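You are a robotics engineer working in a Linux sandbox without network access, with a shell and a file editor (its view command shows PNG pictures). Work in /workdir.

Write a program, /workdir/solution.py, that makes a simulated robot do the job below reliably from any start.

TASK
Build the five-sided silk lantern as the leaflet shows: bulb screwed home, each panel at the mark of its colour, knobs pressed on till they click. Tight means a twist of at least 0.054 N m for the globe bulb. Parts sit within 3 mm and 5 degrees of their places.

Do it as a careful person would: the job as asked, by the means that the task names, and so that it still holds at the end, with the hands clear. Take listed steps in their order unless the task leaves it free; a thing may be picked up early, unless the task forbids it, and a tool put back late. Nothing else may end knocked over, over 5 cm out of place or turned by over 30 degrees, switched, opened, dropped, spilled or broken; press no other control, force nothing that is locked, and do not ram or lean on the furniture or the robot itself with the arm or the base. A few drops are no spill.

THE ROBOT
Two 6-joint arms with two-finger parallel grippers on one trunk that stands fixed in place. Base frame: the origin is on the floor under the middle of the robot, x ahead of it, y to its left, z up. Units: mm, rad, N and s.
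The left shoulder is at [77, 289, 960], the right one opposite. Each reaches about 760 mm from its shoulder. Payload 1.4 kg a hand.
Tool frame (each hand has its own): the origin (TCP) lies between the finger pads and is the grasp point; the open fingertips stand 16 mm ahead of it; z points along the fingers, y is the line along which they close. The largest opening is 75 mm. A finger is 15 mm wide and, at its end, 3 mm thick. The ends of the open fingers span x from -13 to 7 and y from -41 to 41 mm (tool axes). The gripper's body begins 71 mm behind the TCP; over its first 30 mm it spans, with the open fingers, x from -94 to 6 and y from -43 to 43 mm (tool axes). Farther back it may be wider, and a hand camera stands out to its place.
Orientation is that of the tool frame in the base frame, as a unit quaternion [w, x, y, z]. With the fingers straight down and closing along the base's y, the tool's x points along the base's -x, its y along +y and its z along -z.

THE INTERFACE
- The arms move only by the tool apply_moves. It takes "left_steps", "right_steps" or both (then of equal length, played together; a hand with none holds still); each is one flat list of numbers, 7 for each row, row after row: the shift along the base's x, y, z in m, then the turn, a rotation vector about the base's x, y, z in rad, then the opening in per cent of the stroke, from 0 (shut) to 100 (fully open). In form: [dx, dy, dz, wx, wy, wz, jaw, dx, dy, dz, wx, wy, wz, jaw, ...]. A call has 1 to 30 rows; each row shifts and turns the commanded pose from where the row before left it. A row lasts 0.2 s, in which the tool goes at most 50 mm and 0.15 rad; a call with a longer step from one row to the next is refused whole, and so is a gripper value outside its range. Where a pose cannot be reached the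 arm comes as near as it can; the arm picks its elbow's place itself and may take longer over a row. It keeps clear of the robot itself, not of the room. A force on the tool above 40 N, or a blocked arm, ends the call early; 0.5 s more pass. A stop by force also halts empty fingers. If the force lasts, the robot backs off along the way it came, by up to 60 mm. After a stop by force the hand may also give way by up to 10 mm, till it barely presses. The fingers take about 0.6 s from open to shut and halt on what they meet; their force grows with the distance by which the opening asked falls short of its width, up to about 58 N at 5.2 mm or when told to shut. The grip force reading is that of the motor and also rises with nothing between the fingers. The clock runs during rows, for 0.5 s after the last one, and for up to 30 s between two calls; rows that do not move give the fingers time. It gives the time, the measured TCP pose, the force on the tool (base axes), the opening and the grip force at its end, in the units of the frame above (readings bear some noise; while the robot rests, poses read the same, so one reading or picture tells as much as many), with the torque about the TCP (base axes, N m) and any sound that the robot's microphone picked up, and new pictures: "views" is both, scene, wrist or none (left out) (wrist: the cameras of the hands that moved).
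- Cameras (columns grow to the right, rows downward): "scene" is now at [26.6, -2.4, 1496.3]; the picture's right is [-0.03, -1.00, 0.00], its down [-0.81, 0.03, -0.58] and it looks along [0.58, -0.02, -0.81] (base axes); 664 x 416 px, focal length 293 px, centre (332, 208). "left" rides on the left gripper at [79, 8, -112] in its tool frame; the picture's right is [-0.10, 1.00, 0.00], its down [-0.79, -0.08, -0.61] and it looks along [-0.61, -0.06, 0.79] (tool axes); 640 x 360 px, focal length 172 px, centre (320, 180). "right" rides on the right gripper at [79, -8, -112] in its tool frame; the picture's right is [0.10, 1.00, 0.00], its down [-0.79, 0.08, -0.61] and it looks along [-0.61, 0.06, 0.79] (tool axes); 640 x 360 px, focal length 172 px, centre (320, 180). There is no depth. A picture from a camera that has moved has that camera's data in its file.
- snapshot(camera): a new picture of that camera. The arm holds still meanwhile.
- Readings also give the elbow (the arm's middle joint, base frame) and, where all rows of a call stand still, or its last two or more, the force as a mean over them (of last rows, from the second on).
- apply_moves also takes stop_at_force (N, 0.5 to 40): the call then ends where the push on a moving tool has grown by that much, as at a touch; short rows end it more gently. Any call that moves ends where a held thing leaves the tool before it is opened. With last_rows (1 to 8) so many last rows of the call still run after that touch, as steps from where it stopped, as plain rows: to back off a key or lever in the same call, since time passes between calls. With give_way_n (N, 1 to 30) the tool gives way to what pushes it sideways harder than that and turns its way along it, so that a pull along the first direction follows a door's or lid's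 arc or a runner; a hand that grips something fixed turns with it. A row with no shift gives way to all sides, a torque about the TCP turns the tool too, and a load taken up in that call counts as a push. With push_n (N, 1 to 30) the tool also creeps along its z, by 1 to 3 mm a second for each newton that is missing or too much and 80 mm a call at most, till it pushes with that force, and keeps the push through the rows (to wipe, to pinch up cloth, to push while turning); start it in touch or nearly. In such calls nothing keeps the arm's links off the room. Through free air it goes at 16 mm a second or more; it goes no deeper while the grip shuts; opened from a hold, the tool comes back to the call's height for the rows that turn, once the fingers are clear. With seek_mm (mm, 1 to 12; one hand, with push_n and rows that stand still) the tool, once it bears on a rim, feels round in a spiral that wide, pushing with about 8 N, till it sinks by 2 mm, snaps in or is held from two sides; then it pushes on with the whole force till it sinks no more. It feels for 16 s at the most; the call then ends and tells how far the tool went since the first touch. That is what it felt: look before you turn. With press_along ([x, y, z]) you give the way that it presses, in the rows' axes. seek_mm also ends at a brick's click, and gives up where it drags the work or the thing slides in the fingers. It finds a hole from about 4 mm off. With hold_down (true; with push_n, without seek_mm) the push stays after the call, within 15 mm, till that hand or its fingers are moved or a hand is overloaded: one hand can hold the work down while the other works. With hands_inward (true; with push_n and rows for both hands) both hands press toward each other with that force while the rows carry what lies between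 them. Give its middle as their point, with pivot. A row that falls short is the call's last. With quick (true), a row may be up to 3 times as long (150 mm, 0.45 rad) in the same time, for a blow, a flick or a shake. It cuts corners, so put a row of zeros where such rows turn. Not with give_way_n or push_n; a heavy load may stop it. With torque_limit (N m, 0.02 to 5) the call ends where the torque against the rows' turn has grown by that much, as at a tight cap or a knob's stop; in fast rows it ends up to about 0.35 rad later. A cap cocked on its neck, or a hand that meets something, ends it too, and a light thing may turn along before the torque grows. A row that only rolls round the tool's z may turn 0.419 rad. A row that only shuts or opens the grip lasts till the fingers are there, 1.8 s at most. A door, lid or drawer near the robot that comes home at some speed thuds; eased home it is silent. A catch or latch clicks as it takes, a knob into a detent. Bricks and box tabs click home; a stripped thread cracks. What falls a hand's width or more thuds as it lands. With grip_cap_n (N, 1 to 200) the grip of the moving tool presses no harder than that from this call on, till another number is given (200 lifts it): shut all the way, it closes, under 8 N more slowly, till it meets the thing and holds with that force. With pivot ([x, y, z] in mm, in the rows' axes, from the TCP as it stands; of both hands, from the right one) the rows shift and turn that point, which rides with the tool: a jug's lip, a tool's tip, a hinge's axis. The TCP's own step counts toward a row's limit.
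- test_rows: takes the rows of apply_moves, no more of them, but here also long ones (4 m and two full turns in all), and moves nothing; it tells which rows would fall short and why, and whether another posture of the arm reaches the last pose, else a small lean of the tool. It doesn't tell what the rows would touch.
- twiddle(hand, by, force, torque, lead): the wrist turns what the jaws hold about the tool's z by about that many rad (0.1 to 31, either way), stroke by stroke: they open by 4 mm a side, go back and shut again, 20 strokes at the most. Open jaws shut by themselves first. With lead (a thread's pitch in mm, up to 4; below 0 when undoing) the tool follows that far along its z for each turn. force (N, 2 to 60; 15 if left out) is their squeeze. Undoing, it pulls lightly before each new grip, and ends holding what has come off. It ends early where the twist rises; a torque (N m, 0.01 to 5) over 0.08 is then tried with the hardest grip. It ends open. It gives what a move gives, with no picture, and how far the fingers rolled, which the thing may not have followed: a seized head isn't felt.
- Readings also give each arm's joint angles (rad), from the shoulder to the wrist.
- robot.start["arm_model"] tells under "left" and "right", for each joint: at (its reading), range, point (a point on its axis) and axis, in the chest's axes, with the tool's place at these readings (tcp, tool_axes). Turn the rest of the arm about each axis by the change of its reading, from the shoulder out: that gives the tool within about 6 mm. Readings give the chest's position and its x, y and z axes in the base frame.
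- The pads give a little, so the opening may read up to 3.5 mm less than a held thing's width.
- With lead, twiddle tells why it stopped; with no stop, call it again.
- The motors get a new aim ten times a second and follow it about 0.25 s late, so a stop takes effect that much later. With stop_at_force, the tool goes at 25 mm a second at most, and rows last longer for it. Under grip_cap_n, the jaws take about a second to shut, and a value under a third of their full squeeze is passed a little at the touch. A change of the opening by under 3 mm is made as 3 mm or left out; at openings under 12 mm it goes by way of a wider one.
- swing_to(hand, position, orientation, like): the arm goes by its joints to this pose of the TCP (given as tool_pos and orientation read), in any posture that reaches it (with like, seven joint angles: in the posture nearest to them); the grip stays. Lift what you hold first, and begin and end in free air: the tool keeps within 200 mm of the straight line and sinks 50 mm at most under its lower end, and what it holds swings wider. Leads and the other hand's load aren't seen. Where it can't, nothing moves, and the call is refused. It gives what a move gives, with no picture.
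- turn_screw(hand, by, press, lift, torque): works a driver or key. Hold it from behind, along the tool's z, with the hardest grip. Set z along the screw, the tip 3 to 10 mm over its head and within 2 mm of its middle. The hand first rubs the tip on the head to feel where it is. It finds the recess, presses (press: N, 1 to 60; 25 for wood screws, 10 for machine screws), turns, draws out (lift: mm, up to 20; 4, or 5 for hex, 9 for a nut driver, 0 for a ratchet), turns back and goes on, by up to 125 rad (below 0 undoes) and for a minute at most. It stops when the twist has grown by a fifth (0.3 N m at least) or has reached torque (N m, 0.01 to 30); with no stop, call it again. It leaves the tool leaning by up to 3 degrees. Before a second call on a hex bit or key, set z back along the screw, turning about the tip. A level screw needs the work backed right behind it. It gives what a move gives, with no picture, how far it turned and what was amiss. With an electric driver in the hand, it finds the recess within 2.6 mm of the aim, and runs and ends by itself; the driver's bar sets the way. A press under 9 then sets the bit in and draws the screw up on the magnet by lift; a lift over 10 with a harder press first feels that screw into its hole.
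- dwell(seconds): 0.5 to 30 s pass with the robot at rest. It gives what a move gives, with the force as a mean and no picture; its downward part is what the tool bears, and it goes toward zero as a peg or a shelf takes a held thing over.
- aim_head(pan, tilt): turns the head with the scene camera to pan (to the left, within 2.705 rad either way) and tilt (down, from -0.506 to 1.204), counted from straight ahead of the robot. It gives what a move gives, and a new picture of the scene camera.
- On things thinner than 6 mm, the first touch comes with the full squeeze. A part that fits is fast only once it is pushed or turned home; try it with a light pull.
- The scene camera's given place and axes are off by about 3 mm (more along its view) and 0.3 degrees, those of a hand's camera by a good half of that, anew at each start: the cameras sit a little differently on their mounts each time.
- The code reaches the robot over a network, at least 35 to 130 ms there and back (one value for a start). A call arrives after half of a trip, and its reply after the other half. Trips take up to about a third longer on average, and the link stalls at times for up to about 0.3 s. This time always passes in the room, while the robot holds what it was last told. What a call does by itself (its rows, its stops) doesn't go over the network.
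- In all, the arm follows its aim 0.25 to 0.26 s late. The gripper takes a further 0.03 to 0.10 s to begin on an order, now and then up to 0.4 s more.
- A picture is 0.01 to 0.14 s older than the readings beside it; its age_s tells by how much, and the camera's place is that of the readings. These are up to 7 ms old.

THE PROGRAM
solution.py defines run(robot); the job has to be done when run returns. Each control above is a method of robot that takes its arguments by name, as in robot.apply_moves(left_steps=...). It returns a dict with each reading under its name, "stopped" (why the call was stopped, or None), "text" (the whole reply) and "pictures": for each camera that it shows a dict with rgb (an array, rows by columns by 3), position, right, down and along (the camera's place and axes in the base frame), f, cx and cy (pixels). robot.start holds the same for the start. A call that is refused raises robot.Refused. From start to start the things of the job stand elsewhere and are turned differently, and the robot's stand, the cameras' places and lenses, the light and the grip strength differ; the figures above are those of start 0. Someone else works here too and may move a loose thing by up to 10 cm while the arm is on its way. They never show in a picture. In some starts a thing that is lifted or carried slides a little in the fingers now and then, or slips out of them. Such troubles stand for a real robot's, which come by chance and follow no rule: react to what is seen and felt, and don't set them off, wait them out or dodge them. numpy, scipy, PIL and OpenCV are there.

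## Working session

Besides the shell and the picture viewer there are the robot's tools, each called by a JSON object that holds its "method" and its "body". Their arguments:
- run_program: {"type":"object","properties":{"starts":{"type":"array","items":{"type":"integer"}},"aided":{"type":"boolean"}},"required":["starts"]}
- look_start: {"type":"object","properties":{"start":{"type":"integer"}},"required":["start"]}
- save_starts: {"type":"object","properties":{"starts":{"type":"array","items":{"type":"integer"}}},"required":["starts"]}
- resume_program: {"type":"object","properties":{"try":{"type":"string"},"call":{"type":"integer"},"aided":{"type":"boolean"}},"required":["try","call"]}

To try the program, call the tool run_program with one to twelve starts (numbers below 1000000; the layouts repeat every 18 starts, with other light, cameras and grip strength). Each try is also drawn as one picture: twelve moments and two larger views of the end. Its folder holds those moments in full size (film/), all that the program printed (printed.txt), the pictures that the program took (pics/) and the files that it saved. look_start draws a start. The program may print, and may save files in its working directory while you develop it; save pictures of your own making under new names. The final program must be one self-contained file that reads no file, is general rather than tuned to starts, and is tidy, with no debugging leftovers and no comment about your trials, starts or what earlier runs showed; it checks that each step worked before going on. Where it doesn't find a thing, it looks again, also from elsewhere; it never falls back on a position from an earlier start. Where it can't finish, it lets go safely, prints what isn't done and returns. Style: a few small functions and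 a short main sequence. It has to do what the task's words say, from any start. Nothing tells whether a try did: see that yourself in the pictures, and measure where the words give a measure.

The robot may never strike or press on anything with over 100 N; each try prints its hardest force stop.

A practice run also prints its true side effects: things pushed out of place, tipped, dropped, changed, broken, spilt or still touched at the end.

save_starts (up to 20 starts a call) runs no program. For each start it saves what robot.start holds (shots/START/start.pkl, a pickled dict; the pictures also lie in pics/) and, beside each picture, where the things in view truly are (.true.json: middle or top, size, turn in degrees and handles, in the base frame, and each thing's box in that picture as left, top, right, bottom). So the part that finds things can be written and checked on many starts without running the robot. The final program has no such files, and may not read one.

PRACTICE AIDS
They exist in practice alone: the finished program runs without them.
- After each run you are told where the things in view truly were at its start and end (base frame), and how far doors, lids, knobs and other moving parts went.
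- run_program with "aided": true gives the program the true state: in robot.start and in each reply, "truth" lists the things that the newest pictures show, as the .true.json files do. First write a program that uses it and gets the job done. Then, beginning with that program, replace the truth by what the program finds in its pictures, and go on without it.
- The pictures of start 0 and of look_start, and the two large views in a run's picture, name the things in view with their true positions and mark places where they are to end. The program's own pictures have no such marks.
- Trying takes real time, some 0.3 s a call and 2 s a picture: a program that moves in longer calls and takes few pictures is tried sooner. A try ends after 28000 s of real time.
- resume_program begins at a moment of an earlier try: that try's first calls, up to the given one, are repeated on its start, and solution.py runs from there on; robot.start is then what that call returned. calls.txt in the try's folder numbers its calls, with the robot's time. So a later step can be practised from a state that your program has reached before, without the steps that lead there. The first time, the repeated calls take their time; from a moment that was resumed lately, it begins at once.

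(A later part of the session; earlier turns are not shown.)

```bash
cd /workdir; cat src/p5*.py; cat src/p4*.py
```

```text
# ---------------------------------------------------------------- the room, and ways through it

# Balls that cover an arm: the link that carries each, its centre there and its radius.
ARM_BALLS = np.array([[2, 10, 0, 20, 55], [2, 120, 0, 60, 40], [2, 185, 0, 60, 40], [3, 0, 0, 0, 42], [4, 48, 0, 0, 38], [4, -20, 0, 0, 34],
                      [6, -44, 0, -135, 38], [6, 35, 0, -122, 26], [6, 84, 0, -120, 28],
                      *[[6, x, y, -92, 24] for x in (-74, -44, -14) for y in (-28, 28)]])
# Sections of a finger: height in the tool frame, thickness, and where its back edge is.
FINGER = ((14.5, 3, -6), (8, 4.5, -9), (0, 6, -14), (-10, 8.5, -21), (-20, 12, -32), (-32, 17, -45), (-48, 23, -62))
# The robot keeps these wider balls off its trunk.
GUARD_BALLS = np.array([[3, 0, 0, 0, 50], [4, -15, 0, 0, 34], [6, 83, 0, -118, 30],
                        *[[6, x, sign * y, z, r] for sign in (-1, 1)
                          for x, y, z, r in ((-11, 39, -49, 34), (-70, 31, -65, 42), (0, 22, 14, 18))]])
TRUNK = Shape().body(box_corners((-300, 160), (-430, 430), (600, 860)))
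for y in (-300, 300):
    TRUNK.body(np.r_[polygon(12, 58, 800), polygon(12, 58, 1015)] + [60, y, 0])


# How far a thing may be from where it is thought to be: mm and degrees, along and about its own level axes.
FIRM, LOOSE, SEATED = (0.7, 0.7, 0.05, 0.02, 0.02, 0.4), (4, 4, 0.1, 0.05, 0.05, 2), (0.7, 0.7, 1.0, 1.2, 1.2, 0.5)
DRAGGED, ASKEW, ANY_SLIP = (4, 4, 2, 2.5, 2.5, 12), (2, 2, 4, 4, 4, 2), (5, 0.4, 5, 0.2, 4, 0.3)


class Thing:
    """Something in the room. It may stand on another thing; a part also has a kind, and is seated once built in."""

    def __init__(self, name, shape, pose, play=LOOSE, kind=None, on=None):
        self.name, self.shape, self.pose, self.play, self.kind, self.on = name, shape, pose, play, kind, on
        self.racked, self.seated, self.tumbled = on is not None, False, kind is BULBS
        self.unfound = self.origin = self.whereabouts

    @property
    def whereabouts(self):
        return self.pose, self.play, self.on

    @whereabouts.setter
    def whereabouts(self, values):
        self.pose, self.play, self.on = values

    @property
    def root(self):
        return self.on.root if self.on else self

    def doubt(self, play=None):
        return spread(play or self.play, upright(self.pose[:3, 3], heading(self.pose[:3, 1]) - math.pi / 2))


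def arm_balls(opening, load=()):
    """Balls that cover an arm with its fingers, and the points of a load in the tool frame."""
    fingers = [[6, x, sign * (opening + thick) / 2, z, thick / 2]
               for z, thick, back in FINGER for x in np.linspace(back, 6 - thick / 2, 3) for sign in (-1, 1)]
    return np.array([*ARM_BALLS, *fingers, *[[6, *point, 2] for point in load]])


def carried(arm, postures, balls, offsets):
    """Centres and radii of an arm's balls in these postures."""
    frames = np.stack(links(arm.side, postures + offsets[:6]), -3)[..., balls[:, 0].astype(int), :3, :]
    return np.einsum("...ij,...j", frames, np.c_[balls[:, 1:4], np.ones(len(balls))]) + offsets[6:], balls[:, 4]


def bulk(arm):
    """The room that an arm takes up, and needs for going down."""
    centres, radii = carried(arm, arm.q, arm_balls(arm.opening), arm.offsets)
    points = np.vstack([centres + (radii[:, None] + 28) * way for way in unit(box_corners(*[(-1, 0, 1)] * 3))])
    return Thing("arm", Shape().body(np.r_[points, points - 140 * UP]), np.eye(4))


class Room:
    """The two arms, of which one works while the other is parked or looks on, the loose things and the furniture."""

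    def __init__(self, robot):
        self.robot, self.things, self.furniture, self.blanks = robot, [], [], []
        self.left, self.right = self.arms = Arm(robot, "left"), Arm(robot, "right")
        self.left.other, self.right.other = self.right, self.left
        self.parked, self.watched, self.doubt = set(), None, np.zeros((24, 24))
        self.setbacks, self.random, self.placed = 0, np.random.default_rng(0), None

    def add(self, *details, **more):
        self.things.append(Thing(*details, **more))
        return self.things[-1]

    def family(self, thing):
        return [thing] + [rider for other in self.things if other.on is thing for rider in self.family(other)]

    def whole(self, thing, members=None):
        return Group(*[(member.shape, inv(thing.pose) @ member.pose) for member in members or self.family(thing)])

    def move(self, thing, pose):
        change = pose @ inv(thing.pose)
        for member in self.family(thing):
            member.pose = change @ member.pose

    def solids(self, *but, grow=0.7):
        """What may block a camera's view: the things and the hands."""
        hands = [gripper_shape(arm.opening + 1).solids(arm.pose, 1.0) for arm in self.arms]
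        return sum([thing.shape.solids(thing.pose, grow) for thing in self.things if thing not in but] + hands, [])

    def see(self, arm, thing, play=None):
        """Find a thing near its place in the hand's picture; a Kalman filter shares the surprise between it and the arms."""
        if play or thing is not self.watched:
            self.watched, self.doubt = thing, block_diag(self.doubt[:18, :18], thing.doubt(play))
        self.doubt += block_diag(np.diag(np.r_[self.left.drift, self.right.drift]), 0.04 * thing.doubt())
        self.left.drift[:] = self.right.drift[:] = 0
        shows = np.hstack([-each.sway(thing.pose[:3, 3]) * (each is arm) for each in self.arms] + [np.eye(6)])
        firm = [member for member in self.family(thing) if member is thing or member.play[3] < 2.5]
        total, before = shows @ self.doubt @ shows.T, arm.pose
        fit = locate(arm.look(), self.solids(*firm), self.whole(thing, firm), thing.pose, total)
        if fit.good:
            gain = self.doubt @ shows.T @ np.linalg.inv(total)
            for each, change in zip(self.arms, np.split(gain[:18] @ twist_to(thing.pose, fit.pose), 2)):
                each.correct(change)
            self.doubt -= gain @ (total - fit.covariance) @ gain.T
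            self.move(thing, arm.pose @ inv(before) @ fit.pose)
        return fit.good

    def see_held(self, arm, looker, slip):
        """Follow the held part's pose in the fingers; a jump is believed only where it suits the picture much better."""
        part = arm.held
        scene, doubt = (looker.look(), self.solids(part)), spread(slip, arm.pose, part.pose)
        if part.kind is BULBS:
            twists = np.linspace(0, 1.5, 50)[:, None] * self.random.multivariate_normal(np.zeros(6), doubt, 50)
            fits = [Fit(*scene, BARE_BULB, part.pose, doubt, nudged(part.pose, twist), (3, 2, 1.5, 1.5)) for twist in twists]
        else:
            fits = [Fit(*scene, part.shape, part.pose, doubt / 12, reaches=(2.5, 2, 1.5)),
                    locate(*scene, part.shape, part.pose, doubt, tries=3)]
        fit = max(fits, key=lambda fit: fit.share - 0.04 * min(np.linalg.norm(twist_to(fit.pose, part.pose)), 3))
        found = fit.share > 0.35 and fit.count > 10
        if found:
            part.pose, arm.hold = fit.pose, inv(arm.pose) @ fit.pose
            arm.hold_doubt = np.linalg.inv(fit.information + np.linalg.inv(spread(ANY_SLIP, arm.pose, part.pose)))
        return found

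    def clearance(self, arm, postures, opening, load=(), but=(), also=()):
        """For each posture, the gap between the arm and all else; the fingertips may come down to the table."""
        centres, radii = carried(arm, postures, arm_balls(opening, load), arm.offsets)
        gaps = centres[..., 2] - TABLE + np.where(radii < 4, 12, 0)
        for thing in (*self.things, *self.furniture, *also):
            if thing not in but and thing is not arm.held:
                gaps = np.minimum(gaps, thing.shape.distance(thing.pose, centres))
        guards, widths = carried(arm, postures, GUARD_BALLS, np.zeros(9))
        return np.minimum((gaps - radii).min(-1), (TRUNK.distance(np.eye(4), guards) - widths).min(-1))

    def cost(self, arm, tools, opening, care=4.0, **obstacles):
        """How awkward tool poses are: leaning, near a joint's limit or near things; infinite where impossible.

        A little chance after a setback keeps the next try from being just the same."""
        postures, lean = arm.posture(tools), 1 + tools[..., 2, 2]
        cost = lean + (1.7 * lean) ** 6 + (0.06 / np.maximum(leeway(postures) - 0.05, 1e-6)) ** 2
        fair = cost < 6
        if fair.any():
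            cost[fair] += (care / np.maximum(self.clearance(arm, postures[fair], opening, **obstacles), 1e-6)) ** 2
        return np.where(fair & (cost < 12), cost + 0.15 * self.setbacks * self.random.random(cost.shape), np.inf)

    def waypoints(self, arm, ends):
        """Batches of postures to pass through: first some above and behind both ends, then ever wider scattered ones."""
        clear = [inverse(arm.side, raised(pose, rise) @ shift(z=-back)) for pose in forward(arm.side, ends)
                 for rise in (0, 60, 130, 200) for back in (0, 80)]
        clear += [end - [0, rise, 0, 0, 0, 0] for end in ends for rise in (0.15, 0.3, 0.5)]
        yield np.array([[swing, *q[1:]] for q in clear for swing in ends[:, 0]])
        for scatter in (0.12, 0.25, 0.4, 0.6):
            yield ends[0] + self.random.uniform(-0.1, 1.1, (100, 1)) * (ends[1] - ends[0]) + self.random.normal(0, scatter, (100, 6))

    def route(self, arm, goal, margin):
        """Postures that lead to the goal posture past everything, from a roadmap that is checked as needed."""
        load = place(arm.hold, arm.held.shape.filling()) if arm.held else ()
        opening = max(arm.opening, 0 if arm.held else arm.jaw)
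        also = [bulk(other) for other in self.arms if other is not arm and other.name not in self.parked]
        nodes = ends = np.array([arm.q, goal])
        at_ends, blocked = self.clearance(arm, ends, opening, load, also=also) - 1.5, set()

        def free(postures):
            allowed = (at_ends + 2.5 * margin * np.abs(postures[:, None] - ends).max(-1)).min(1)
            return self.clearance(arm, postures, opening, load, also=also) > np.minimum(allowed, margin)

        for fresh in self.waypoints(arm, ends) if leeway(goal) > 0 and at_ends[1] > -1.5 else ():
            nodes = np.r_[nodes, fresh[(leeway(fresh) > 0.05) & free(fresh)]]
            lengths = np.linalg.norm((nodes[:, None] - nodes) * [1, 1, 1, 0.5, 0.5, 0.25], axis=2) + 0.15
            for _ in range(80):
                tolls = 0.1 * np.bincount([node for edge in blocked for node in edge], minlength=len(nodes))
                for a, b in blocked:
                    lengths[a, b] = lengths[b, a] = np.inf
                before, path = dijkstra(lengths + tolls, indices=1, return_predecessors=True)[1], [0]
                while path[-1] != 1 and before[path[-1]] >= 0:
                    path.append(before[path[-1]])
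                if path[-1] != 1:
                    break
                bad = [(a, b) for a, b in zip(path, path[1:])
                       if not free(np.linspace(nodes[a], nodes[b], int(lengths[a, b] / 0.025))).all()]
                if not bad:
                    return nodes[path[1:]]
                blocked.update(bad)
        return None

    def go(self, arm, pose, jaw=None):
        """Take the tool to a pose in free air, with the other arm out of the way."""
        self.park(arm.other)
        self.travel(arm, pose, jaw)

    def park(self, arm):
        if arm.name not in self.parked:
            self.travel(arm, hand_pose((225, 470 * arm.side, 990), 0))
            self.parked.add(arm.name)

    def travel(self, arm, pose, jaw=None):
        arm.jaw, arm.way_out, goal = arm.jaw if jaw is None else jaw, None, arm.posture(pose)
        arm.anchor()
        for margin in (16.0, 8.0):
            path = self.route(arm, goal, margin)
            if path is not None:
                self.parked.discard(arm.name)
                return arm.follow([q for q in path for _ in range(2)][:-1])
        raise Setback("no way for the %s arm" % arm.name)


# ---------------------------------------------------------------- the arms

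STIFFNESS = np.array([80, 80, 70, 12, 12, 10]) * 1e3
SLACK = np.array([[-7, -23, -19, -10, -9, -10], [7, 23, 12, 10, 9, 10]]) * 1e-3
BACKLASH = 2.2e-3
OFFSET_DOUBT = np.r_[np.radians([1.5, 2.0, 2.0, 3.0, 2.5, 2.5]), 5.0, 5.0, 4.0]
GRAIN = np.repeat([0.1, rad(0.01)], 3)
STROKE = 75.0


class Setback(Exception):
    """A step did not work out; if that is because a thing was not found at its place, this names it."""

    def __init__(self, text, astray=None):
        super().__init__(text)
        self.astray = astray


class Arm:
    """An arm, steered by joint angles; what its camera sees corrects the offsets of its joint readings."""

    def __init__(self, robot, name):
        self.robot, self.name, self.side = robot, name, 1 if name == "left" else -1
        self.offsets, self.drift, self.owed = np.zeros(9), OFFSET_DOUBT ** 2, np.zeros(6)
        self.other = self.q = self.held = self.hold = self.planned_hold = self.hold_doubt = self.way_out = None
        self.read(robot.start)
        self.aim, self.push, self.jaw, self.adrift, self.clicked = self.q, 0.0, STROKE, True, False
        self.mount = inv(self.pose) @ Picture(robot.start["pictures"][name]).pose

    def call(self, control, **arguments):
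        """Use a control and read both arms afresh, as even the one that rests creeps."""
        try:
            reply = getattr(self.robot, control)(**arguments)
        except self.robot.Refused as refusal:
            raise Setback("a call was refused: %s" % refusal)
        self.read(reply)
        self.other.read(reply)
        self.clicked |= any(sound in str(reply.get("heard")) for sound in ("snap", "click"))

    def read(self, reply):
        value = {key[len(self.name) + 1:]: v for key, v in reply.items() if key.startswith(self.name)}
        q = np.array(value["joint angles"])[JOINTS]
        q += np.linalg.pinv(jacobian(self.side, q)[:3]) @ (value["tool_pos"] - forward(self.side, q)[:3, 3])
        if self.q is not None:
            q[0] = np.clip(self.q[0], q[0] - BACKLASH, q[0] + BACKLASH)
            moved = np.minimum(np.abs(q - self.q), 0.5)
            self.drift += np.r_[0.01 * moved + 0.0007 * (moved.max() > 0.002), np.full(3, 2.0 * moved.max())] ** 2
        self.q, self.opening, self.reply, self.picture = q, value["opening"], reply, None
        self.force, self.twist = np.array(value.get("mean force", value["wrist_force"])), value["wrist_torque"][2]
        self.correct(0.0)

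    def correct(self, change):
        self.offsets = self.offsets + change
        if self.held:
            self.held.pose = self.pose @ self.hold

    @property
    def pose(self):
        return shift(*self.offsets[6:]) @ forward(self.side, self.q + self.offsets[:6])

    @property
    def grips(self):
        """Whether the opening is that of the part that should be in the fingers."""
        return abs(self.opening - self.held.kind.width) < min(3.0, self.held.kind.width / 2)

    def posture(self, pose):
        return inverse(self.side, shift(*-self.offsets[6:]) @ pose) - self.offsets[:6]

    def play(self, aims, jaw=None, rest=1, **options):
        """Send postures as rows, split where they are too far apart, and then some rows of rest."""
        self.jaw = min(self.jaw if jaw is None else jaw, STROKE)
        aims = [self.aim, *np.clip(aims, LIMITS[0], LIMITS[1])]
        aims += aims[-1:] * rest
        twists = self.rounded(np.vstack([self.steps(a, b) for a, b in zip(aims, aims[1:])]))
        rows = np.c_[twists * [1e-3, 1e-3, 1e-3, 1, 1, 1], np.full(len(twists), self.jaw / STROKE * 100)]
        self.aim = aims[-1]
        for first in range(0, len(rows), 30):
            steps = {self.name + "_steps": np.ravel(rows[first:first + 30]).tolist()}
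            self.call("apply_moves", **steps, **options)
            if self.reply["stopped"] or "out of reach" in self.reply["text"]:
                for arm in (self, self.other):
                    arm.aim, arm.push, arm.adrift = arm.q, 0.0, True
                raise Setback("the %s arm was stopped: %s" % (self.name, self.reply["stopped"] or "out of reach"))

    def steps(self, a, b):
        for count in itertools.count(1):
            poses = forward(self.side, np.linspace(a, b, count + 1))
            twists = np.array([twist_to(*pair) for pair in zip(poses, poses[1:])])
            if np.all(np.linalg.norm(twists.reshape(-1, 2, 3), axis=2) < [48, 0.14]):
                return twists

    def rounded(self, twists):
        """The robot rounds each row; carry what that loses on to the next one, or the commanded pose would wander."""
        exact = np.cumsum([self.owed, *twists], 0)
        sent = (exact / GRAIN).round() * GRAIN
        self.owed = exact[-1] - sent[-1]
        return np.diff(sent, axis=0)

    def anchor(self):
        """If the commanded pose is not known, as after a stop, command the arm afresh to where it is."""
        if self.adrift:
            self.aim, self.push, pose = self.q, 0.0, forward(self.side, self.q)
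            x, y, z, w = Rotation.from_matrix(pose[:3, :3]).as_quat()
            with contextlib.suppress(Setback):
                self.call("swing_to", hand=self.name, position=pose[:3, 3].tolist(), orientation=[w, x, y, z],
                          like=np.insert(self.q, 2, 0.0).tolist())
                self.adrift = False

    def follow(self, postures, push=0.0, **options):
        """Pass through the postures, leading each joint by its friction, and bearing down with a push (N)."""
        give = -jacobian(self.side, self.q)[2] / STIFFNESS
        aims, lead, last = [], np.clip(self.aim - self.q - self.push * give, *(1.3 * SLACK)), self.q
        for q, force in zip(postures, np.linspace(self.push, push, 4)[1:].tolist() + [push] * len(postures)):
            step = q - last
            least = SLACK * np.interp(np.abs(step), (0.003, 0.015), (0.55, 0.9))
            lead = np.where(step > 3e-4, np.maximum(lead, least[1]), np.where(step < -3e-4, np.minimum(lead, least[0]), lead))
            aims.append(q + lead + force * give)
            last = q
        aims[-1], self.push = last + lead + push * give, push
        self.play(aims, **options)

    def glide(self, goal, step=15.0, **options):
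        """Move the tool along a straight line."""
        start = self.pose
        twist = twist_to(start, goal)
        count = int(max(np.linalg.norm(twist[:3]), 250 * np.linalg.norm(twist[3:])) / step) + 1
        self.follow([self.posture(nudged(start, twist * (k + 1) / count)) for k in range(count)], **options)

    def aside(self, twists, point):
        """Postures that shift a point sideways and turn it about the vertical, with the light joints alone."""
        joints = [0, 3, 4, 5]
        weights = np.array([1, 1, 0.1, 15, 15, 60])
        postures = np.tile(self.q, (len(twists), 1))
        postures[:, joints] += np.linalg.lstsq((self.sway(point)[:, joints].T * weights).T, (twists * weights).T, None)[0].T
        return postures

    def settle(self, goal, within=0.7, tip=np.zeros(3), tries=4, by_dip=False):
        """Repeat small sideways corrections until a point that rides with the tool is over its goal, or would dip onto it."""
        for _ in range(tries):
            miss, arc = twist_to(self.pose @ shift(*tip), goal @ shift(*tip)), self.sway(place(self.pose, tip))[:, 1]
            miss -= miss[2] * (arc / arc[2] if by_dip else np.eye(6)[2])
            if np.linalg.norm(miss[:2]) < within and abs(miss[5]) < 0.015 * within:
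                return
            self.follow(self.aside(miss[None], place(self.pose, tip)))

    def dip(self, depth):
        """Lower or raise the tool by the shoulder alone; friction keeps the other joints just where they are."""
        goal, aim, self.push = self.pose[2, 3] - depth, self.q + 0.3 * (self.aim - self.q), 0.0
        aim[1] = self.q[1] + (0.02 if depth > 0 else -0.014)
        for _ in range(3):
            aim[1] += (goal - self.pose[2, 3]) / jacobian(self.side, self.q)[2, 1]
            self.play(np.linspace(self.aim, aim, 4)[1:])
            if (self.pose[2, 3] - goal) * np.sign(depth) < 1.5 or self.force[2] * np.sign(depth) > 3.5:
                return

    def stir(self, goal, tip, radius, yaw, push):
        """Bear down lightly and move the tip round its goal in widening loops, so that it finds its hole."""
        phase = np.linspace(0, 1, 28)
        size = np.abs(np.sin(math.pi * phase ** 1.5)) ** 0.7
        loops = np.c_[radius * np.sin(22 * phase), radius * np.sin(17 * phase + 1), np.zeros((28, 3)), yaw * np.sin(13 * phase)]
        miss = twist_to(self.pose @ shift(*tip), goal @ shift(*tip)) * [1, 1, 0, 0, 0, 1]
        self.follow(self.aside(miss + size[:, None] * loops, place(self.pose, tip)), push)

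    def bear(self, push):
        self.follow([self.q] * 4, push, rest=2)

    def grip(self, opening, **options):
        self.play([self.aim], jaw=opening, rest=4, **options)

    def withdraw(self):
        """Leave a tight place by the way that was noted on going in."""
        way_out, self.way_out = self.way_out, None
        if way_out is not None:
            self.glide(way_out, 12)

    def look(self):
        self.picture = self.picture or Picture(self.robot.snapshot(camera=self.name)["pictures"][self.name])
        self.picture.pose = self.pose @ self.mount
        return self.picture

    def calibrate(self):
        """Learn just how the camera sits on the hand, from where it sees the open fingers."""
        picture = self.look()
        fit = locate(picture, (), finger_edges(), self.pose, spread((1.5, 1.5, 1.5, 0.12, 0.12, 0.12), picture.pose, self.pose), 0.7)
        if fit.share > 0.35:
            self.mount = inv(fit.pose) @ picture.pose

    def sway(self, point):
        """How a change of the offsets moves a frame at this point that rides with the tool."""
        rates = np.c_[jacobian(self.side, self.q + self.offsets[:6]), np.eye(6, 3)]
        return np.r_[rates[:3] + np.cross(rates[3:].T, point - self.pose[:3, 3]).T, rates[3:]]
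```

```bash
cd /workdir; cat dev/x0.py dev/e20.py; cat src/p3*.py | tail -60; ls runs | tail -30
```

```text
# ---- experiment helpers
import sys,pickle,io,base64,zlib,time,traceback
np.set_printoptions(precision=1,suppress=True,linewidth=200)
LOG=[]; CUR={}
DEG=np.array([1,1,1,57.3,57.3,57.3])
def fmt(v): return '['+' '.join('%.1f'%x for x in v)+']'
TXT=[]
def say(*a,loud=False):
    TXT.append(' '.join(map(str,(CUR['robot'].n,*a))))
    if loud: print(TXT[-1][:200] if 'Traceback' not in TXT[-1] else TXT[-1])
class Rec:
    """robot wrapper that logs"""
    def __init__(s,robot): s._r=robot; s.start=robot.start; s.Refused=robot.Refused; s.n=0; s.truth=robot.start.get('truth'); LOG.append(dict(robot.start,call='start',n=0)); CUR['robot']=s
    def __getattr__(s,k):
        f=getattr(s._r,k)
        def g(**kw):
            r=f(**kw); s.n+=1
            if r.get('truth'): s.truth=r['truth']
            e=dict(r,call=k,n=s.n,kw={a:b for a,b in kw.items() if 'steps' not in a})
            e['pictures']={c:dict(p,rgb=cv2.imencode('.png',np.asarray(p['rgb'],np.uint8))[1]) for c,p in r['pictures'].items()}
            LOG.append(e)
            extra=[l for l in r['text'].split('\n') if l and not l.startswith(('time','left_','right_','chest','head','left joints','right joints','stops so far'))]
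            if r.get('stopped') or (extra and k not in('snapshot','aim_head')): say('  [%s]'%k,r.get('stopped') or '',*extra,loud=True)
            return r
        return g
def things(T,name): return [t for t in T or [] if name in t['name']]
def truth_base(t): return upright(t['centre'],rad(t['yaw']+90))@shift(-10.13,0,-30)
def save(): pickle.dump(LOG,open('log.pkl','wb')); open('say.txt','w').write('\n'.join(TXT)+'\n')
def guard(f):
    def run(robot):
        try: f(Rec(robot))
        except Setback as e: say('SETBACK',e,[f.name for f in traceback.extract_tb(e.__traceback__) if f.name not in('g','run')],loud=True)
        except Exception: say(traceback.format_exc()[-1000:],loud=True)
        finally: save()
    return run
_locate=locate; _fi=Fit.__init__
def _fi2(s,*a,**k): _fi(s,*a,**k); CUR.setdefault('fits',[]).append(s); del CUR['fits'][:-8]
Fit.__init__=_fi2
def locate(pic,oth,shape,expected,cov,*a,**k):
    f=_locate(pic,oth,shape,expected,cov,*a,**k); CUR['fit']=(f,[(pic,oth)],shape,expected); CUR['cov']=cov; return f
_pi=Picture.__init__
def _pi2(s,data):
    _pi(s,data); s.entry=next((r for r in reversed(LOG) if r['pictures']),None)
Picture.__init__=_pi2
def _logfit(tag,own=None):
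    f,views,shape,E=CUR['fit']; names={id(v):k for k,v in _named().items()}
    for pic,oth in views:
        e=pic.entry
        e.setdefault('fits',[]).append((tag,pic.pixels(shape.outline(f.pose,pic.eye,oth)[0]),pic.pixels(shape.outline(E,pic.eye,oth)[0]))); e['cam']=pic.pose.copy()
        e.setdefault('refit',[]).append(dict(tag=tag,members=[(names.get(id(m)),at) for m,at in getattr(shape,'members',[(shape,np.eye(4))])],E=E,cov=CUR['cov'],others=[o.astype(np.float32) for o in oth],cam=pic.pose.copy(),pose=f.pose,share=f.share,count=f.count,mates=[p.entry['n'] for p,_ in views]))
    d=twist_to(E,f.pose) if own is None else twist_to(inv(own)@E,inv(own)@f.pose)
    say('   ',tag,'%d/%.2f'%(f.count,f.share),fmt(d*DEG),'' if f.good else 'BAD')
_see,_held=Room.see,Room.see_held
def see(s,arm,thing,*a,**k):
    r=_see(s,arm,thing,*a,**k); _logfit(arm.name[0]+' see '+thing.name); return r
def see_held(s,arm,looker,*a,**k):
    CUR['fits']=[]; r=_held(s,arm,looker,*a,**k)
    if r: CUR['fit']=(min(CUR['fits'],key=lambda f:np.abs(f.pose-arm.pose@arm.hold).sum()),*CUR['fit'][1:])
    _logfit(looker.name[0]+' held '+arm.held.name,arm.pose); return r
Room.see,Room.see_held=see,see_held
def wrap(name,before=None,after=None,owner=None):
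    f=getattr(owner,name) if owner else globals()[name]
    def g(*a,**k):
        if before: before(*a,**k)
        r=f(*a,**k)
        if after: after(r,*a,**k)
        return r
    setattr(owner,name,g) if owner else globals().__setitem__(name,g)
lean=lambda P: round(math.degrees(math.acos(np.clip(-P[2,2],-1,1))))
wrap('take',lambda room,part,m: say('HOLDING' if m.arm.held else 'TAKE',part.name,m.arm.name,'cost %.1f'%m.cost,'lean',lean(m.start@m.grasp),lean(m.end@m.grasp),fmt(m.start[:3,3])),lambda r,room,part,m: say('  gripped',m.arm.opening,fmt(twist_to(inv(m.grasp),m.arm.hold)*DEG),'F',fmt(m.arm.force)))
def relp(arm,seat,tag):
    t=twist_to(np.eye(4),inv(seat)@arm.pose@arm.hold)*DEG; say('  ',tag,fmt(t),'F',fmt(seat[:3,:3].T@arm.force),'o',arm.opening); return t[2]
wrap('enter',lambda room,arm,host,at,*a: CUR.__setitem__('seat',lambda: host.pose@at))
def _rel(tag): return lambda r,arm,*a,**k: relp(arm,CUR['seat'](),tag) if arm.held and CUR.get('seat') is not None else None
wrap('glide',None,_rel('glide'),Arm); wrap('stir',None,_rel('STIR'),Arm); wrap('bear',None,_rel('bear'),Arm); wrap('dip',None,_rel('dip'),Arm); wrap('settle',None,_rel('settle'),Arm)
wrap('let_go',lambda *a,**k: CUR.__setitem__('seat',None))
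_follow=Arm.follow
def follow(s,postures,push=0.0,**k):
    q0,a0=s.q,s.aim
    try: _follow(s,postures,push,**k)
    finally: LOG[-1]['follow']=dict(arm=s.name,q0=q0,aim0=a0,goal=np.array(postures),aim=s.aim,q=s.q,push=push,force=s.force,held=s.held and s.held.name)
Arm.follow=follow
def _named():
    out={k:v for k,v in globals().items() if isinstance(v,(Shape,Kind))}
    for k,v in list(globals().items()):
        if isinstance(v,dict) and k.isupper() and k!='CUR': out.update({(k,c):s for c,s in v.items() if isinstance(s,Shape)})
    return out
def checkpoint(room,tag):
    names={id(v):k for k,v in _named().items()}; names[id(room.robot)]='robot'
    if LOG[-1]['call']=='snapshot': room.left.read(room.robot.dwell(seconds=0.5))
    class P(pickle.Pickler):
        def persistent_id(s,o):
            if isinstance(o,type) and o.__name__ in globals() and globals()[o.__name__] is o and o.__module__==Room.__module__: return ('class',o.__name__)
            if isinstance(o,dict) and 'pictures' in o: return 'reply'
            if isinstance(o,Picture): return 'none'
            return names.get(id(o))
    buf=io.BytesIO(); P(buf).dump(room); LOG[-1].setdefault('ck',{})[tag]=(room.robot.n,base64.b85encode(zlib.compress(buf.getvalue()))); say('CHECKPOINT',tag)
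def restore(robot):
    named=_named(); named.update(robot=robot,reply=robot.start,none=None)
    class U(pickle.Unpickler):
        def persistent_load(s,k): return globals()[k[1]] if k[0]=='class' else named[k]
    robot.n=STATE[0]; LOG[0]['n']=robot.n
    return U(io.BytesIO(zlib.decompress(base64.b85decode(STATE[1])))).load()
def report(room,key):
    T=room.robot.truth; b=things(T,'base')
    if not b: return
    B=truth_base(b[0])
    say('   truth',*['%s %s y%d t%s;'%(t['name'].split()[0 if 'panel' in t['name'] else -1],fmt(place(inv(B),np.array(t['centre']))),wrapped(t['yaw']-b[0]['yaw']-90,360),t.get('tilt')) for t in things(T,key) if np.linalg.norm(np.array(t['centre'][:2])-B[:2,3])<110])

_print=print
def print(*a):
    e=sys.exc_info()[1]
    if a[0]=='Trying again, as': say('SETBACK',e,[f.name for f in traceback.extract_tb(e.__traceback__) if f.name not in('g','run','persist')])
    if a[0].startswith('Giving up'): say('SETBACK FINAL',e,[f.name for f in traceback.extract_tb(e.__traceback__) if f.name not in('g','run','persist')])
    _print(*[str(x)[:150] if a[0]=='Trying again, as' else x for x in a])
_travel=Room.travel
def travel(s,arm,pose,jaw=None):
    try: _travel(s,arm,pose,jaw)
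    except Setback as e:
        if 'no way' in str(e): g=arm.posture(pose); say('NOWAY',fmt(arm.q*57.3),fmt(g*57.3),'leeway %.2f'%leeway(g),fmt(s.clearance(arm,np.array([arm.q,g]),arm.opening,place(arm.hold,arm.held.shape.filling()) if arm.held else ())))
        raise
Room.travel=travel
wrap('look_on',None,lambda r,room,arm: say('  witness at',fmt(place(inv(arm.held.pose)@arm.other.pose,arm.other.mount[:3,3])),'lean',lean(arm.other.pose)))
wrap('calibrate',None,lambda r,arm: say('  calibrate',arm.name,CUR['fit'][0].count,'%.2f'%CUR['fit'][0].share,fmt(twist_to(np.eye(4),inv(arm.pose)@CUR['fit'][0].pose)*DEG)),Arm)
wrap('feel_table',lambda arm: CUR.__setitem__('z',arm.offsets[8]),lambda r,arm: say('  table felt dz %.1f'%(arm.offsets[8]-CUR['z']),'F',fmt(arm.force)))
wrap('spot',None,lambda r,room,thing,pic: say('  spot',thing.name,fmt(r.pose[:3,3]),'%.2f'%r.clarity))
def _after(r,room,f):
    if f.__name__.startswith(('set','screw','place')): report(room,f.__name__.split('_')[1])
    checkpoint(room,'s%d'%CUR.setdefault('k',0)); CUR['k']+=1
    if f is place_base: say('  slid off by',fmt(twist_to(CUR['goal'],room.base.pose)*DEG),fmt(panel_costs(room,room.base.pose)))
    if f in (get_bearings,read_colours): say(room.marks,[p.name for p in room.panels])
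    if f is stand_down: say('ALL DONE' if all(k.seated for k in room.knobs) else 'STOOD DOWN')
wrap('screwing_plan',None,lambda r,room: say('  screw',r[0].name,*r[1:]))
wrap('work_place',None,lambda r,room: (CUR.__setitem__('goal',r),say('  work place',fmt(r[:3,3]),fmt(twist_to(room.base.pose,r)*DEG),fmt(panel_costs(room,r)))))
wrap('size_up',lambda room,b: CUR.__setitem__('b',b.pose),lambda r,room,b: say('  size_up',fmt(twist_to(CUR['b'],b.pose)*DEG)))
wrap('take_aim',None,lambda r,room,arm,*a,**k: relp(arm,CUR['seat'](),'aimed') if CUR.get('seat') else None)
wrap('persist',None,_after)
run=guard(run)
def gripper_shape(opening):
    """The fingers and the body of a hand, in the tool frame."""
    shape = Shape().body(box_corners((-96, 10), (-50, 50), (-200, -68)))
    for sign in (-1, 1):
        sections = [box_corners((back, 7), sign * (opening / 2 + np.array(faces)), [z])
                    for z, back, faces in ((17, -9, (1, 3)), (-10, -26, (2, 9)), (-70, -94, (6, 26)))]
        shape.body(np.vstack(sections[:2])).body(np.vstack(sections[1:]))
    return shape


def finger_edges():
    """The outline of the open fingers as the hand's camera sees them."""
    edge = np.array([[-37.5, 37.5, -30.6], [-8.55, 37.5, 11.4], [6, 41.35, 12.4], [6, 43.95, -6.6], [6, 55.9, -36.6]])
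    return Shape().face(edge[::-1], "black", 2, sides=(0, 1, 3)).face(edge * [1, -1, 1], "black", 2, sides=(0, 2, 3))


def furniture_shape():
    """What stands round the work place, from the front left corner of the table's green top."""
    shape = Shape().body(box_corners((135, 700), (17, 600), (0, 122))).body(box_corners((290, 700), (60, 600), (0, 270)))
    return shape.body(box_corners((360, 700), (-495, -1500), (0, 270))).body(box_corners((0, 360), (-960, -1500), (0, 110)))


BASE, POST, RING, BULB = base_shape(), post_shape(), ring_shape(), bulb_shape("glass")
BARE_BULB = bulb_shape("any").cone((1.3, 6.65), (12, 6.65), "any", 2).rim(1.3, 6.65, "any")
HOLDER = Shape(plain=True).prism(polygon(20, 25.5), 15, "gold", 9)
KNOB = Shape(plain=True).ball(KNOB_HEIGHT, 9.7, "polish").cone((0, 7.8), (4, 8.3), "polish", 1.5).rim(0, 7.8, "polish")
PANELS = {colour: Shape(plain=True).prism(rectangle((-37, 37), (-2, 2)), PANEL_HEIGHT, colour, 4)
          for colour in (*COLOURS, "silk")}
LEAFLET = Shape().face([[0, 0, 0], [0, -425, 0], [155, -425, 260], [155, 0, 260]], "white", 6)
LEAFLET_STAND = Shape().body([[x, y, z] for y in (5, -430) for x, z in ((-5, 0), (145, 265), (300, 0), (300, 265))])
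TABLE_TOP = Shape().face(rectangle((0, 330), (-700, 0)), "wood", 6, cut_out=True, sides=(2, 3))
TABLE_TOP.face(rectangle((327, 400), (-640, -502)), "white", 2, sides=(2, 3))
POST_RACK = Shape().prism(rectangle((-27.5, 27.5), (-115, 115)), 30, "pine")
PANEL_RACK = panel_rack_shape()
LANTERN = Shape().body(np.r_[polygon(5, 112), polygon(5, 100, DECK + POST_HEIGHT + RING_HEIGHT + 2 * KNOB_HEIGHT)])
POST_BORES = [shift(0, 45 * k, 18) @ turn(2, math.pi) for k in range(2, -3, -1)]
PANEL_SLOTS = [shift(0, 36 * k, 6) for k in range(2, -3, -1)]
LYING_BULB = shift(z=5.5) @ turn(1, rad(70.5))
LYING_KNOB = shift(z=9.7) @ turn(1, rad(81)) @ shift(z=-KNOB_HEIGHT)

# How a sort of part is handled: tool poses in its frame; turns that leave it the same; the opening before the grip,
# the width in it and the squeeze; how far it is lifted; the height over its seat at which it starts to go in; the tip
# that goes in first; and how far off in the fingers the hand's own camera and the other hand's may find it, where they
# can tell (mm and degrees in the tool's axes).
Kind = namedtuple("Kind", "grasps turns opening width squeeze lift entry tip slip side_slip", defaults=(None, None))
BASES = Kind(hand_poses((0, 0, 55), range(0, 360, 12), range(0, 31, 10)), spins(1), 56, 31.5, 200, 0, 0, 0)
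BULBS = Kind(np.array([hand_pose(GLOBE_HEIGHT * UP, 0, rad(lean)) @ turn(2, rad(roll)) @ shift(z=-6)
                       for roll in range(-30, 31, 15) for lean in range(-100, 101, 10) if abs(roll * lean) <= 1500]),
             spins(24), 54, 38.8, 25, 50, 8.5, 0.0, (2, 1, 1.5, 4, 2.5, 4), (2, 1, 2, 1, 12, 1))
POSTS = Kind(hand_poses((0, 0, 100), range(0, 360, 6), range(0, 41, 10)),
             spins(1), 36, 21.6, 200, 50, TENON_LENGTH, -TENON_LENGTH, (2.5, 0.6, 0.2, 0.3, 4, 1), (4, 0.5, 4, 0.3, 4, 1))
SILKS = Kind(np.concatenate([hand_poses((x, 0, 92), [0], range(-10, 51, 10)) for x in (0, -10, 10)]),
             spins(2), 20, 3.0, 200, 100, POST_HEIGHT, 0.0, None, (5, 0.4, 5, 0.2, 4, 0.3))
RINGS = Kind(np.array([side(0) @ shift(z=-DECK + 2 + 6 * abs(pose[2, 0])) @ pose @ shift(z=-16)
                       for pose in hand_poses((0, 0, 0), (0, 180), range(-20, 31, 10))]),
             spins(5), 54, 33.6, 200, 40, PIN_LENGTH, 0.0, (2.5, 1.5, 2.5, 2, 6, 1.5))
KNOBS = Kind(hand_poses((0, 0, KNOB_HEIGHT), [0], range(-130, 131, 10)) @ shift(z=-10.7),
             spins(24), 34, 17.5, 200, 40, PIN_LENGTH - RING_HEIGHT, 0.0, (1.5, 0.6, 0.2, 0.2, 0.2, 0.1))


045_start17
045_start4
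046_start1
047_start1
048_start1
048_start13
048_start17
048_start20
048_start26
048_start29
048_start30
048_start4
049_start20
049_start29
049_start30
050_start1
050_start13
050_start29
050_start4
051_start13
051_start3
051_start4
052_start36
052_start38
052_start41
052_start44
052_start47
052_start48
052_start50
052_start52
```

```bash
cd /workdir; for r in runs/04[5-9]_start* runs/05[02]_start*; do echo $r $(grep -c "BAD" $r/say.txt) $(grep "BAD" $r/say.txt | awk '{print $3,$4,$5}' | sort | uniq -c | tr '\n' ';' | tr -s ' '); done; head -60 runs/052_start38/say.txt
```

```text
runs/045_start0 5 2 see blue panel; 3 see purple panel;
runs/045_start1 3 1 see green panel; 2 see purple panel;
runs/045_start13 8 1 see base 38/0.25; 1 see base 40/0.26; 1 see base 43/0.28; 1 see base 46/0.30; 2 see base 47/0.31; 1 see base 50/0.33; 1 see base 52/0.35;
runs/045_start14 6 1 see blue panel; 1 see green panel; 1 see knob 0/0.00; 1 see knob 8/0.36; 2 see purple panel;
runs/045_start15 0
runs/045_start16 6 3 see blue panel; 1 see green panel; 1 see knob 0/0.00; 1 see purple panel;
runs/045_start17 10 1 see base 31/0.21; 2 see base 33/0.22; 1 see base 35/0.24; 1 see base 37/0.24; 2 see base 38/0.26; 1 see base 44/0.29; 1 see red panel; 1 see yellow panel;
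runs/045_start4 3 1 held bulb 19/0.38; 2 see blue panel;
runs/046_start1
runs/047_start1
runs/048_start1 18 1 see panel 12/0.24; 1 see panel 17/0.26; 16 see yellow panel;
runs/048_start13 7 1 held bulb 16/0.34; 1 held bulb 25/0.36; 1 held bulb 26/0.39; 1 held bulb 28/0.39; 1 see bulb 0/0.00; 1 see bulb 14/0.34; 1 see bulb 20/0.36;
runs/048_start17 6 1 held bulb 17/0.35; 1 held bulb 20/0.38; 1 see green panel; 1 see knob 0/0.00; 1 see red panel; 1 see yellow panel;
runs/048_start20 0
runs/048_start26 19 1 held bulb 10/0.24; 1 held bulb 12/0.27; 1 held bulb 14/0.30; 1 held bulb 14/0.31; 1 held bulb 15/0.32; 1 held bulb 16/0.35; 1 held bulb 18/0.34; 1 held bulb 18/0.38; 1 held bulb 23/0.37; 2 see blue panel; 1 see bulb 0/0.00; 1 see bulb 2/0.08; 1 see bulb 5/0.12; 1 see bulb 7/0.17; 1 see bulb 8/0.14; 1 see green panel; 2 see purple panel;
runs/048_start29 12 1 held bulb 11/0.23; 1 held bulb 14/0.24; 1 held bulb 18/0.37; 2 held bulb 19/0.39; 1 held knob 13/0.38; 2 see blue panel; 1 see knob 0/0.00; 1 see knob 17/0.40; 2 see purple panel;
runs/048_start30 2 1 see knob 0/0.00; 1 see purple panel;
runs/048_start4 5 1 held bulb 18/0.38; 1 held bulb 18/0.39; 1 held bulb 19/0.40; 1 see base 55/0.17; 1 see base 73/0.32;
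runs/049_start20 2 1 held knob 8/0.36; 1 held knob 9/0.39;
runs/049_start29 0
runs/049_start30 1 1 see knob 0/0.00;
runs/050_start1 2 1 see blue panel; 1 see purple panel;
runs/050_start13 1 1 held bulb 26/0.39;
runs/050_start29 4 2 see blue panel; 2 see purple panel;
runs/050_start4 5 3 see blue panel; 2 see purple panel;
runs/052_start36 3 2 see purple panel; 1 see yellow panel;
runs/052_start38 6 1 see base 11/0.04; 1 see base 17/0.05; 1 see base 18/0.06; 1 see base 22/0.06; 1 see base 24/0.07; 1 see base 37/0.11;
runs/052_start41 2 1 held bulb 20/0.36; 1 see purple panel;
runs/052_start44 5 2 see blue panel; 2 see green panel; 1 see purple panel;
runs/052_start47 3 2 see blue panel; 1 see purple panel;
runs/052_start48 6 1 see green panel; 2 see knob 0/0.00; 1 see knob 10/0.30; 1 see knob 2/0.14; 1 see knob 9/0.37;
runs/052_start50 7 1 held bulb 12/0.22; 3 see blue panel; 1 see knob 0/0.00; 1 see purple panel; 1 see ring 30/0.10;
runs/052_start52 2 1 see blue panel; 1 see purple panel;
5   spot base [382.0 -175.1 740.0] 0.54
5   spot ring [452.1 78.8 740.0] 0.80
5   spot panel rack [376.8 -456.5 740.0] 0.19
5   spot post rack [511.8 -438.4 740.1] 0.29
5   spot bulb [454.2 282.1 745.5] 0.45
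5   spot holder [395.9 255.1 740.0] 0.29
5   spot knob [274.7 40.6 740.0] 0.75
5   spot knob [315.7 242.8 739.9] 0.74
5   spot knob [307.8 146.5 740.0] 0.75
5   spot knob [317.1 -29.5 740.0] 0.71
5   spot knob [331.2 26.0 740.0] 0.68
5 CHECKPOINT s0
7   calibrate left 92 0.92 [-1.3 -1.1 -1.7 0.0 0.0 -0.0]
7     l see base 309/0.82 [-2.0 -1.2 1.9 -1.1 2.3 0.6] 
10   calibrate right 96 0.92 [-3.2 -1.0 -0.6 0.1 -0.1 -0.0]
10     r see base 327/0.96 [-4.7 -7.9 -3.5 -0.7 2.6 0.5] 
11 CHECKPOINT s1
11 ['red', 'yellow', 'green', 'purple', 'blue'] ['panel', 'panel', 'panel', 'panel', 'panel']
13     r see panel rack 268/0.74 [2.7 5.9 0.8 0.2 0.2 -0.0] 
14 CHECKPOINT s2
14 ['red', 'yellow', 'green', 'purple', 'blue'] ['yellow panel', 'blue panel', 'green panel', 'red panel', 'purple panel']
14   work place [336.0 -156.0 740.0] [-46.1 18.9 -0.2 -0.0 0.0 47.5] [0.3 0.6 0.9 0.4 0.3]
16     r see base 299/0.97 [1.0 -0.8 0.2 0.2 0.1 -0.3] 
19     r see base 291/0.98 [-0.8 1.7 -0.1 0.1 0.1 0.3] 
23     r see base 238/0.86 [-3.5 -0.8 0.4 0.1 0.4 -8.9] 
25     r see base 244/0.87 [-0.5 -0.7 0.1 0.1 0.3 -3.5] 
27     r see base 240/0.85 [-0.5 -0.7 -0.1 0.0 0.2 -0.6] 
29     r see base 235/0.84 [-0.0 -0.4 0.9 0.4 -0.5 -0.1] 
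33     r see base 275/0.88 [2.4 2.1 -0.8 -0.1 0.3 0.2] 
33     r see base 274/0.88 [-0.0 -0.0 -0.0 0.2 -0.1 0.0] 
33 TAKE knob right cost 0.1 lean 0 0 [317.1 -29.5 740.0]
35     r see knob 34/0.87 [-0.4 2.4 0.4 0.1 -0.0 0.0] 
39     r see knob 32/0.81 [1.0 -0.2 0.5 0.0 -0.1 -0.0] 
45   table felt dz -3.1 F [1.8 1.0 -0.7]
46     r see knob 26/0.80 [-0.9 0.2 0.2 0.0 -0.0 0.0] 
48   gripped 17.8 [-1.1 0.0 -0.2 0.0 -0.3 0.0] F [-0.1 -0.1 0.3]
50     r held knob 32/0.82 [1.0 0.1 0.0 -0.0 -0.0 -0.0] 
52     r held knob 33/0.94 [0.1 0.0 0.0 -0.0 0.0 -0.0] 
58    truth base [10.1 0.0 30.0] y-90 t0;
58 CHECKPOINT s3
58   slid off by [5.3 5.9 -0.0 -0.0 -0.0 0.6] [0.3 0.6 0.9 0.4 0.3]
61   spot bulb [454.1 282.2 745.5] 0.67
61     l see bulb 44/0.80 [-0.0 -0.4 -2.0 -0.0 0.2 -1.7] 
61   size_up [0.7 -0.3 -0.0 -0.0 0.0 -1.6]
61 TAKE bulb left cost 0.7 lean 42 30 [454.9 281.8 745.5]
63     l see bulb 39/0.95 [0.1 -0.1 2.0 -0.1 0.0 -0.1] 
66     l see bulb 35/0.86 [0.3 0.2 0.8 -0.2 -0.1 0.1] 
72   gripped 38.4 [-0.3 0.0 1.7 -0.0 -0.6 -0.0] F [-0.2 -0.2 1.2]
74     l held bulb 31/0.83 [-17.1 30.4 -33.8 -0.6 0.7 0.1] 
76   witness at [-169.1 -112.0 122.9] lean 19
77     l see base 255/0.92 [3.0 -6.4 -1.0 -0.3 0.0 -0.3] 
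77     l held bulb 33/0.89 [37.8 -21.7 -79.3 13.8 -8.3 -26.1] 
78     r see base 22/0.06 [-8.6 0.4 -6.0 -0.2 0.8 0.3] BAD
81    glide [0.5 -0.5 15.9 -0.6 -0.3 0.1] F [1.0 2.3 0.3] o 38.4
82     l see base 11/0.04 [-0.4 -0.0 -0.2 0.0 0.0 -0.0] BAD
82     l held bulb 31/0.82 [27.9 -17.1 -58.3 13.2 -8.1 -25.8] 
83     r see base 37/0.11 [-23.4 -7.2 -15.2 -0.4 3.8 -1.6] BAD
83    aimed [0.4 -0.5 15.5 -0.6 -0.4 0.0] F [1.0 2.3 0.3] o 38.4
84    settle [-0.3 -1.8 15.4 -0.8 -0.2 0.0] F [0.6 2.9 0.1] o 38.4
87    dip [0.2 -0.4 8.1 -0.2 -0.5 0.0] F [-0.1 0.8 0.4] o 38.4grep: runs/046_start1/say.txt: No such file or directory
grep: runs/046_start1/say.txt: No such file or directory
grep: runs/047_start1/say.txt: No such file or directory
grep: runs/047_start1/say.txt: No such file or directory
```

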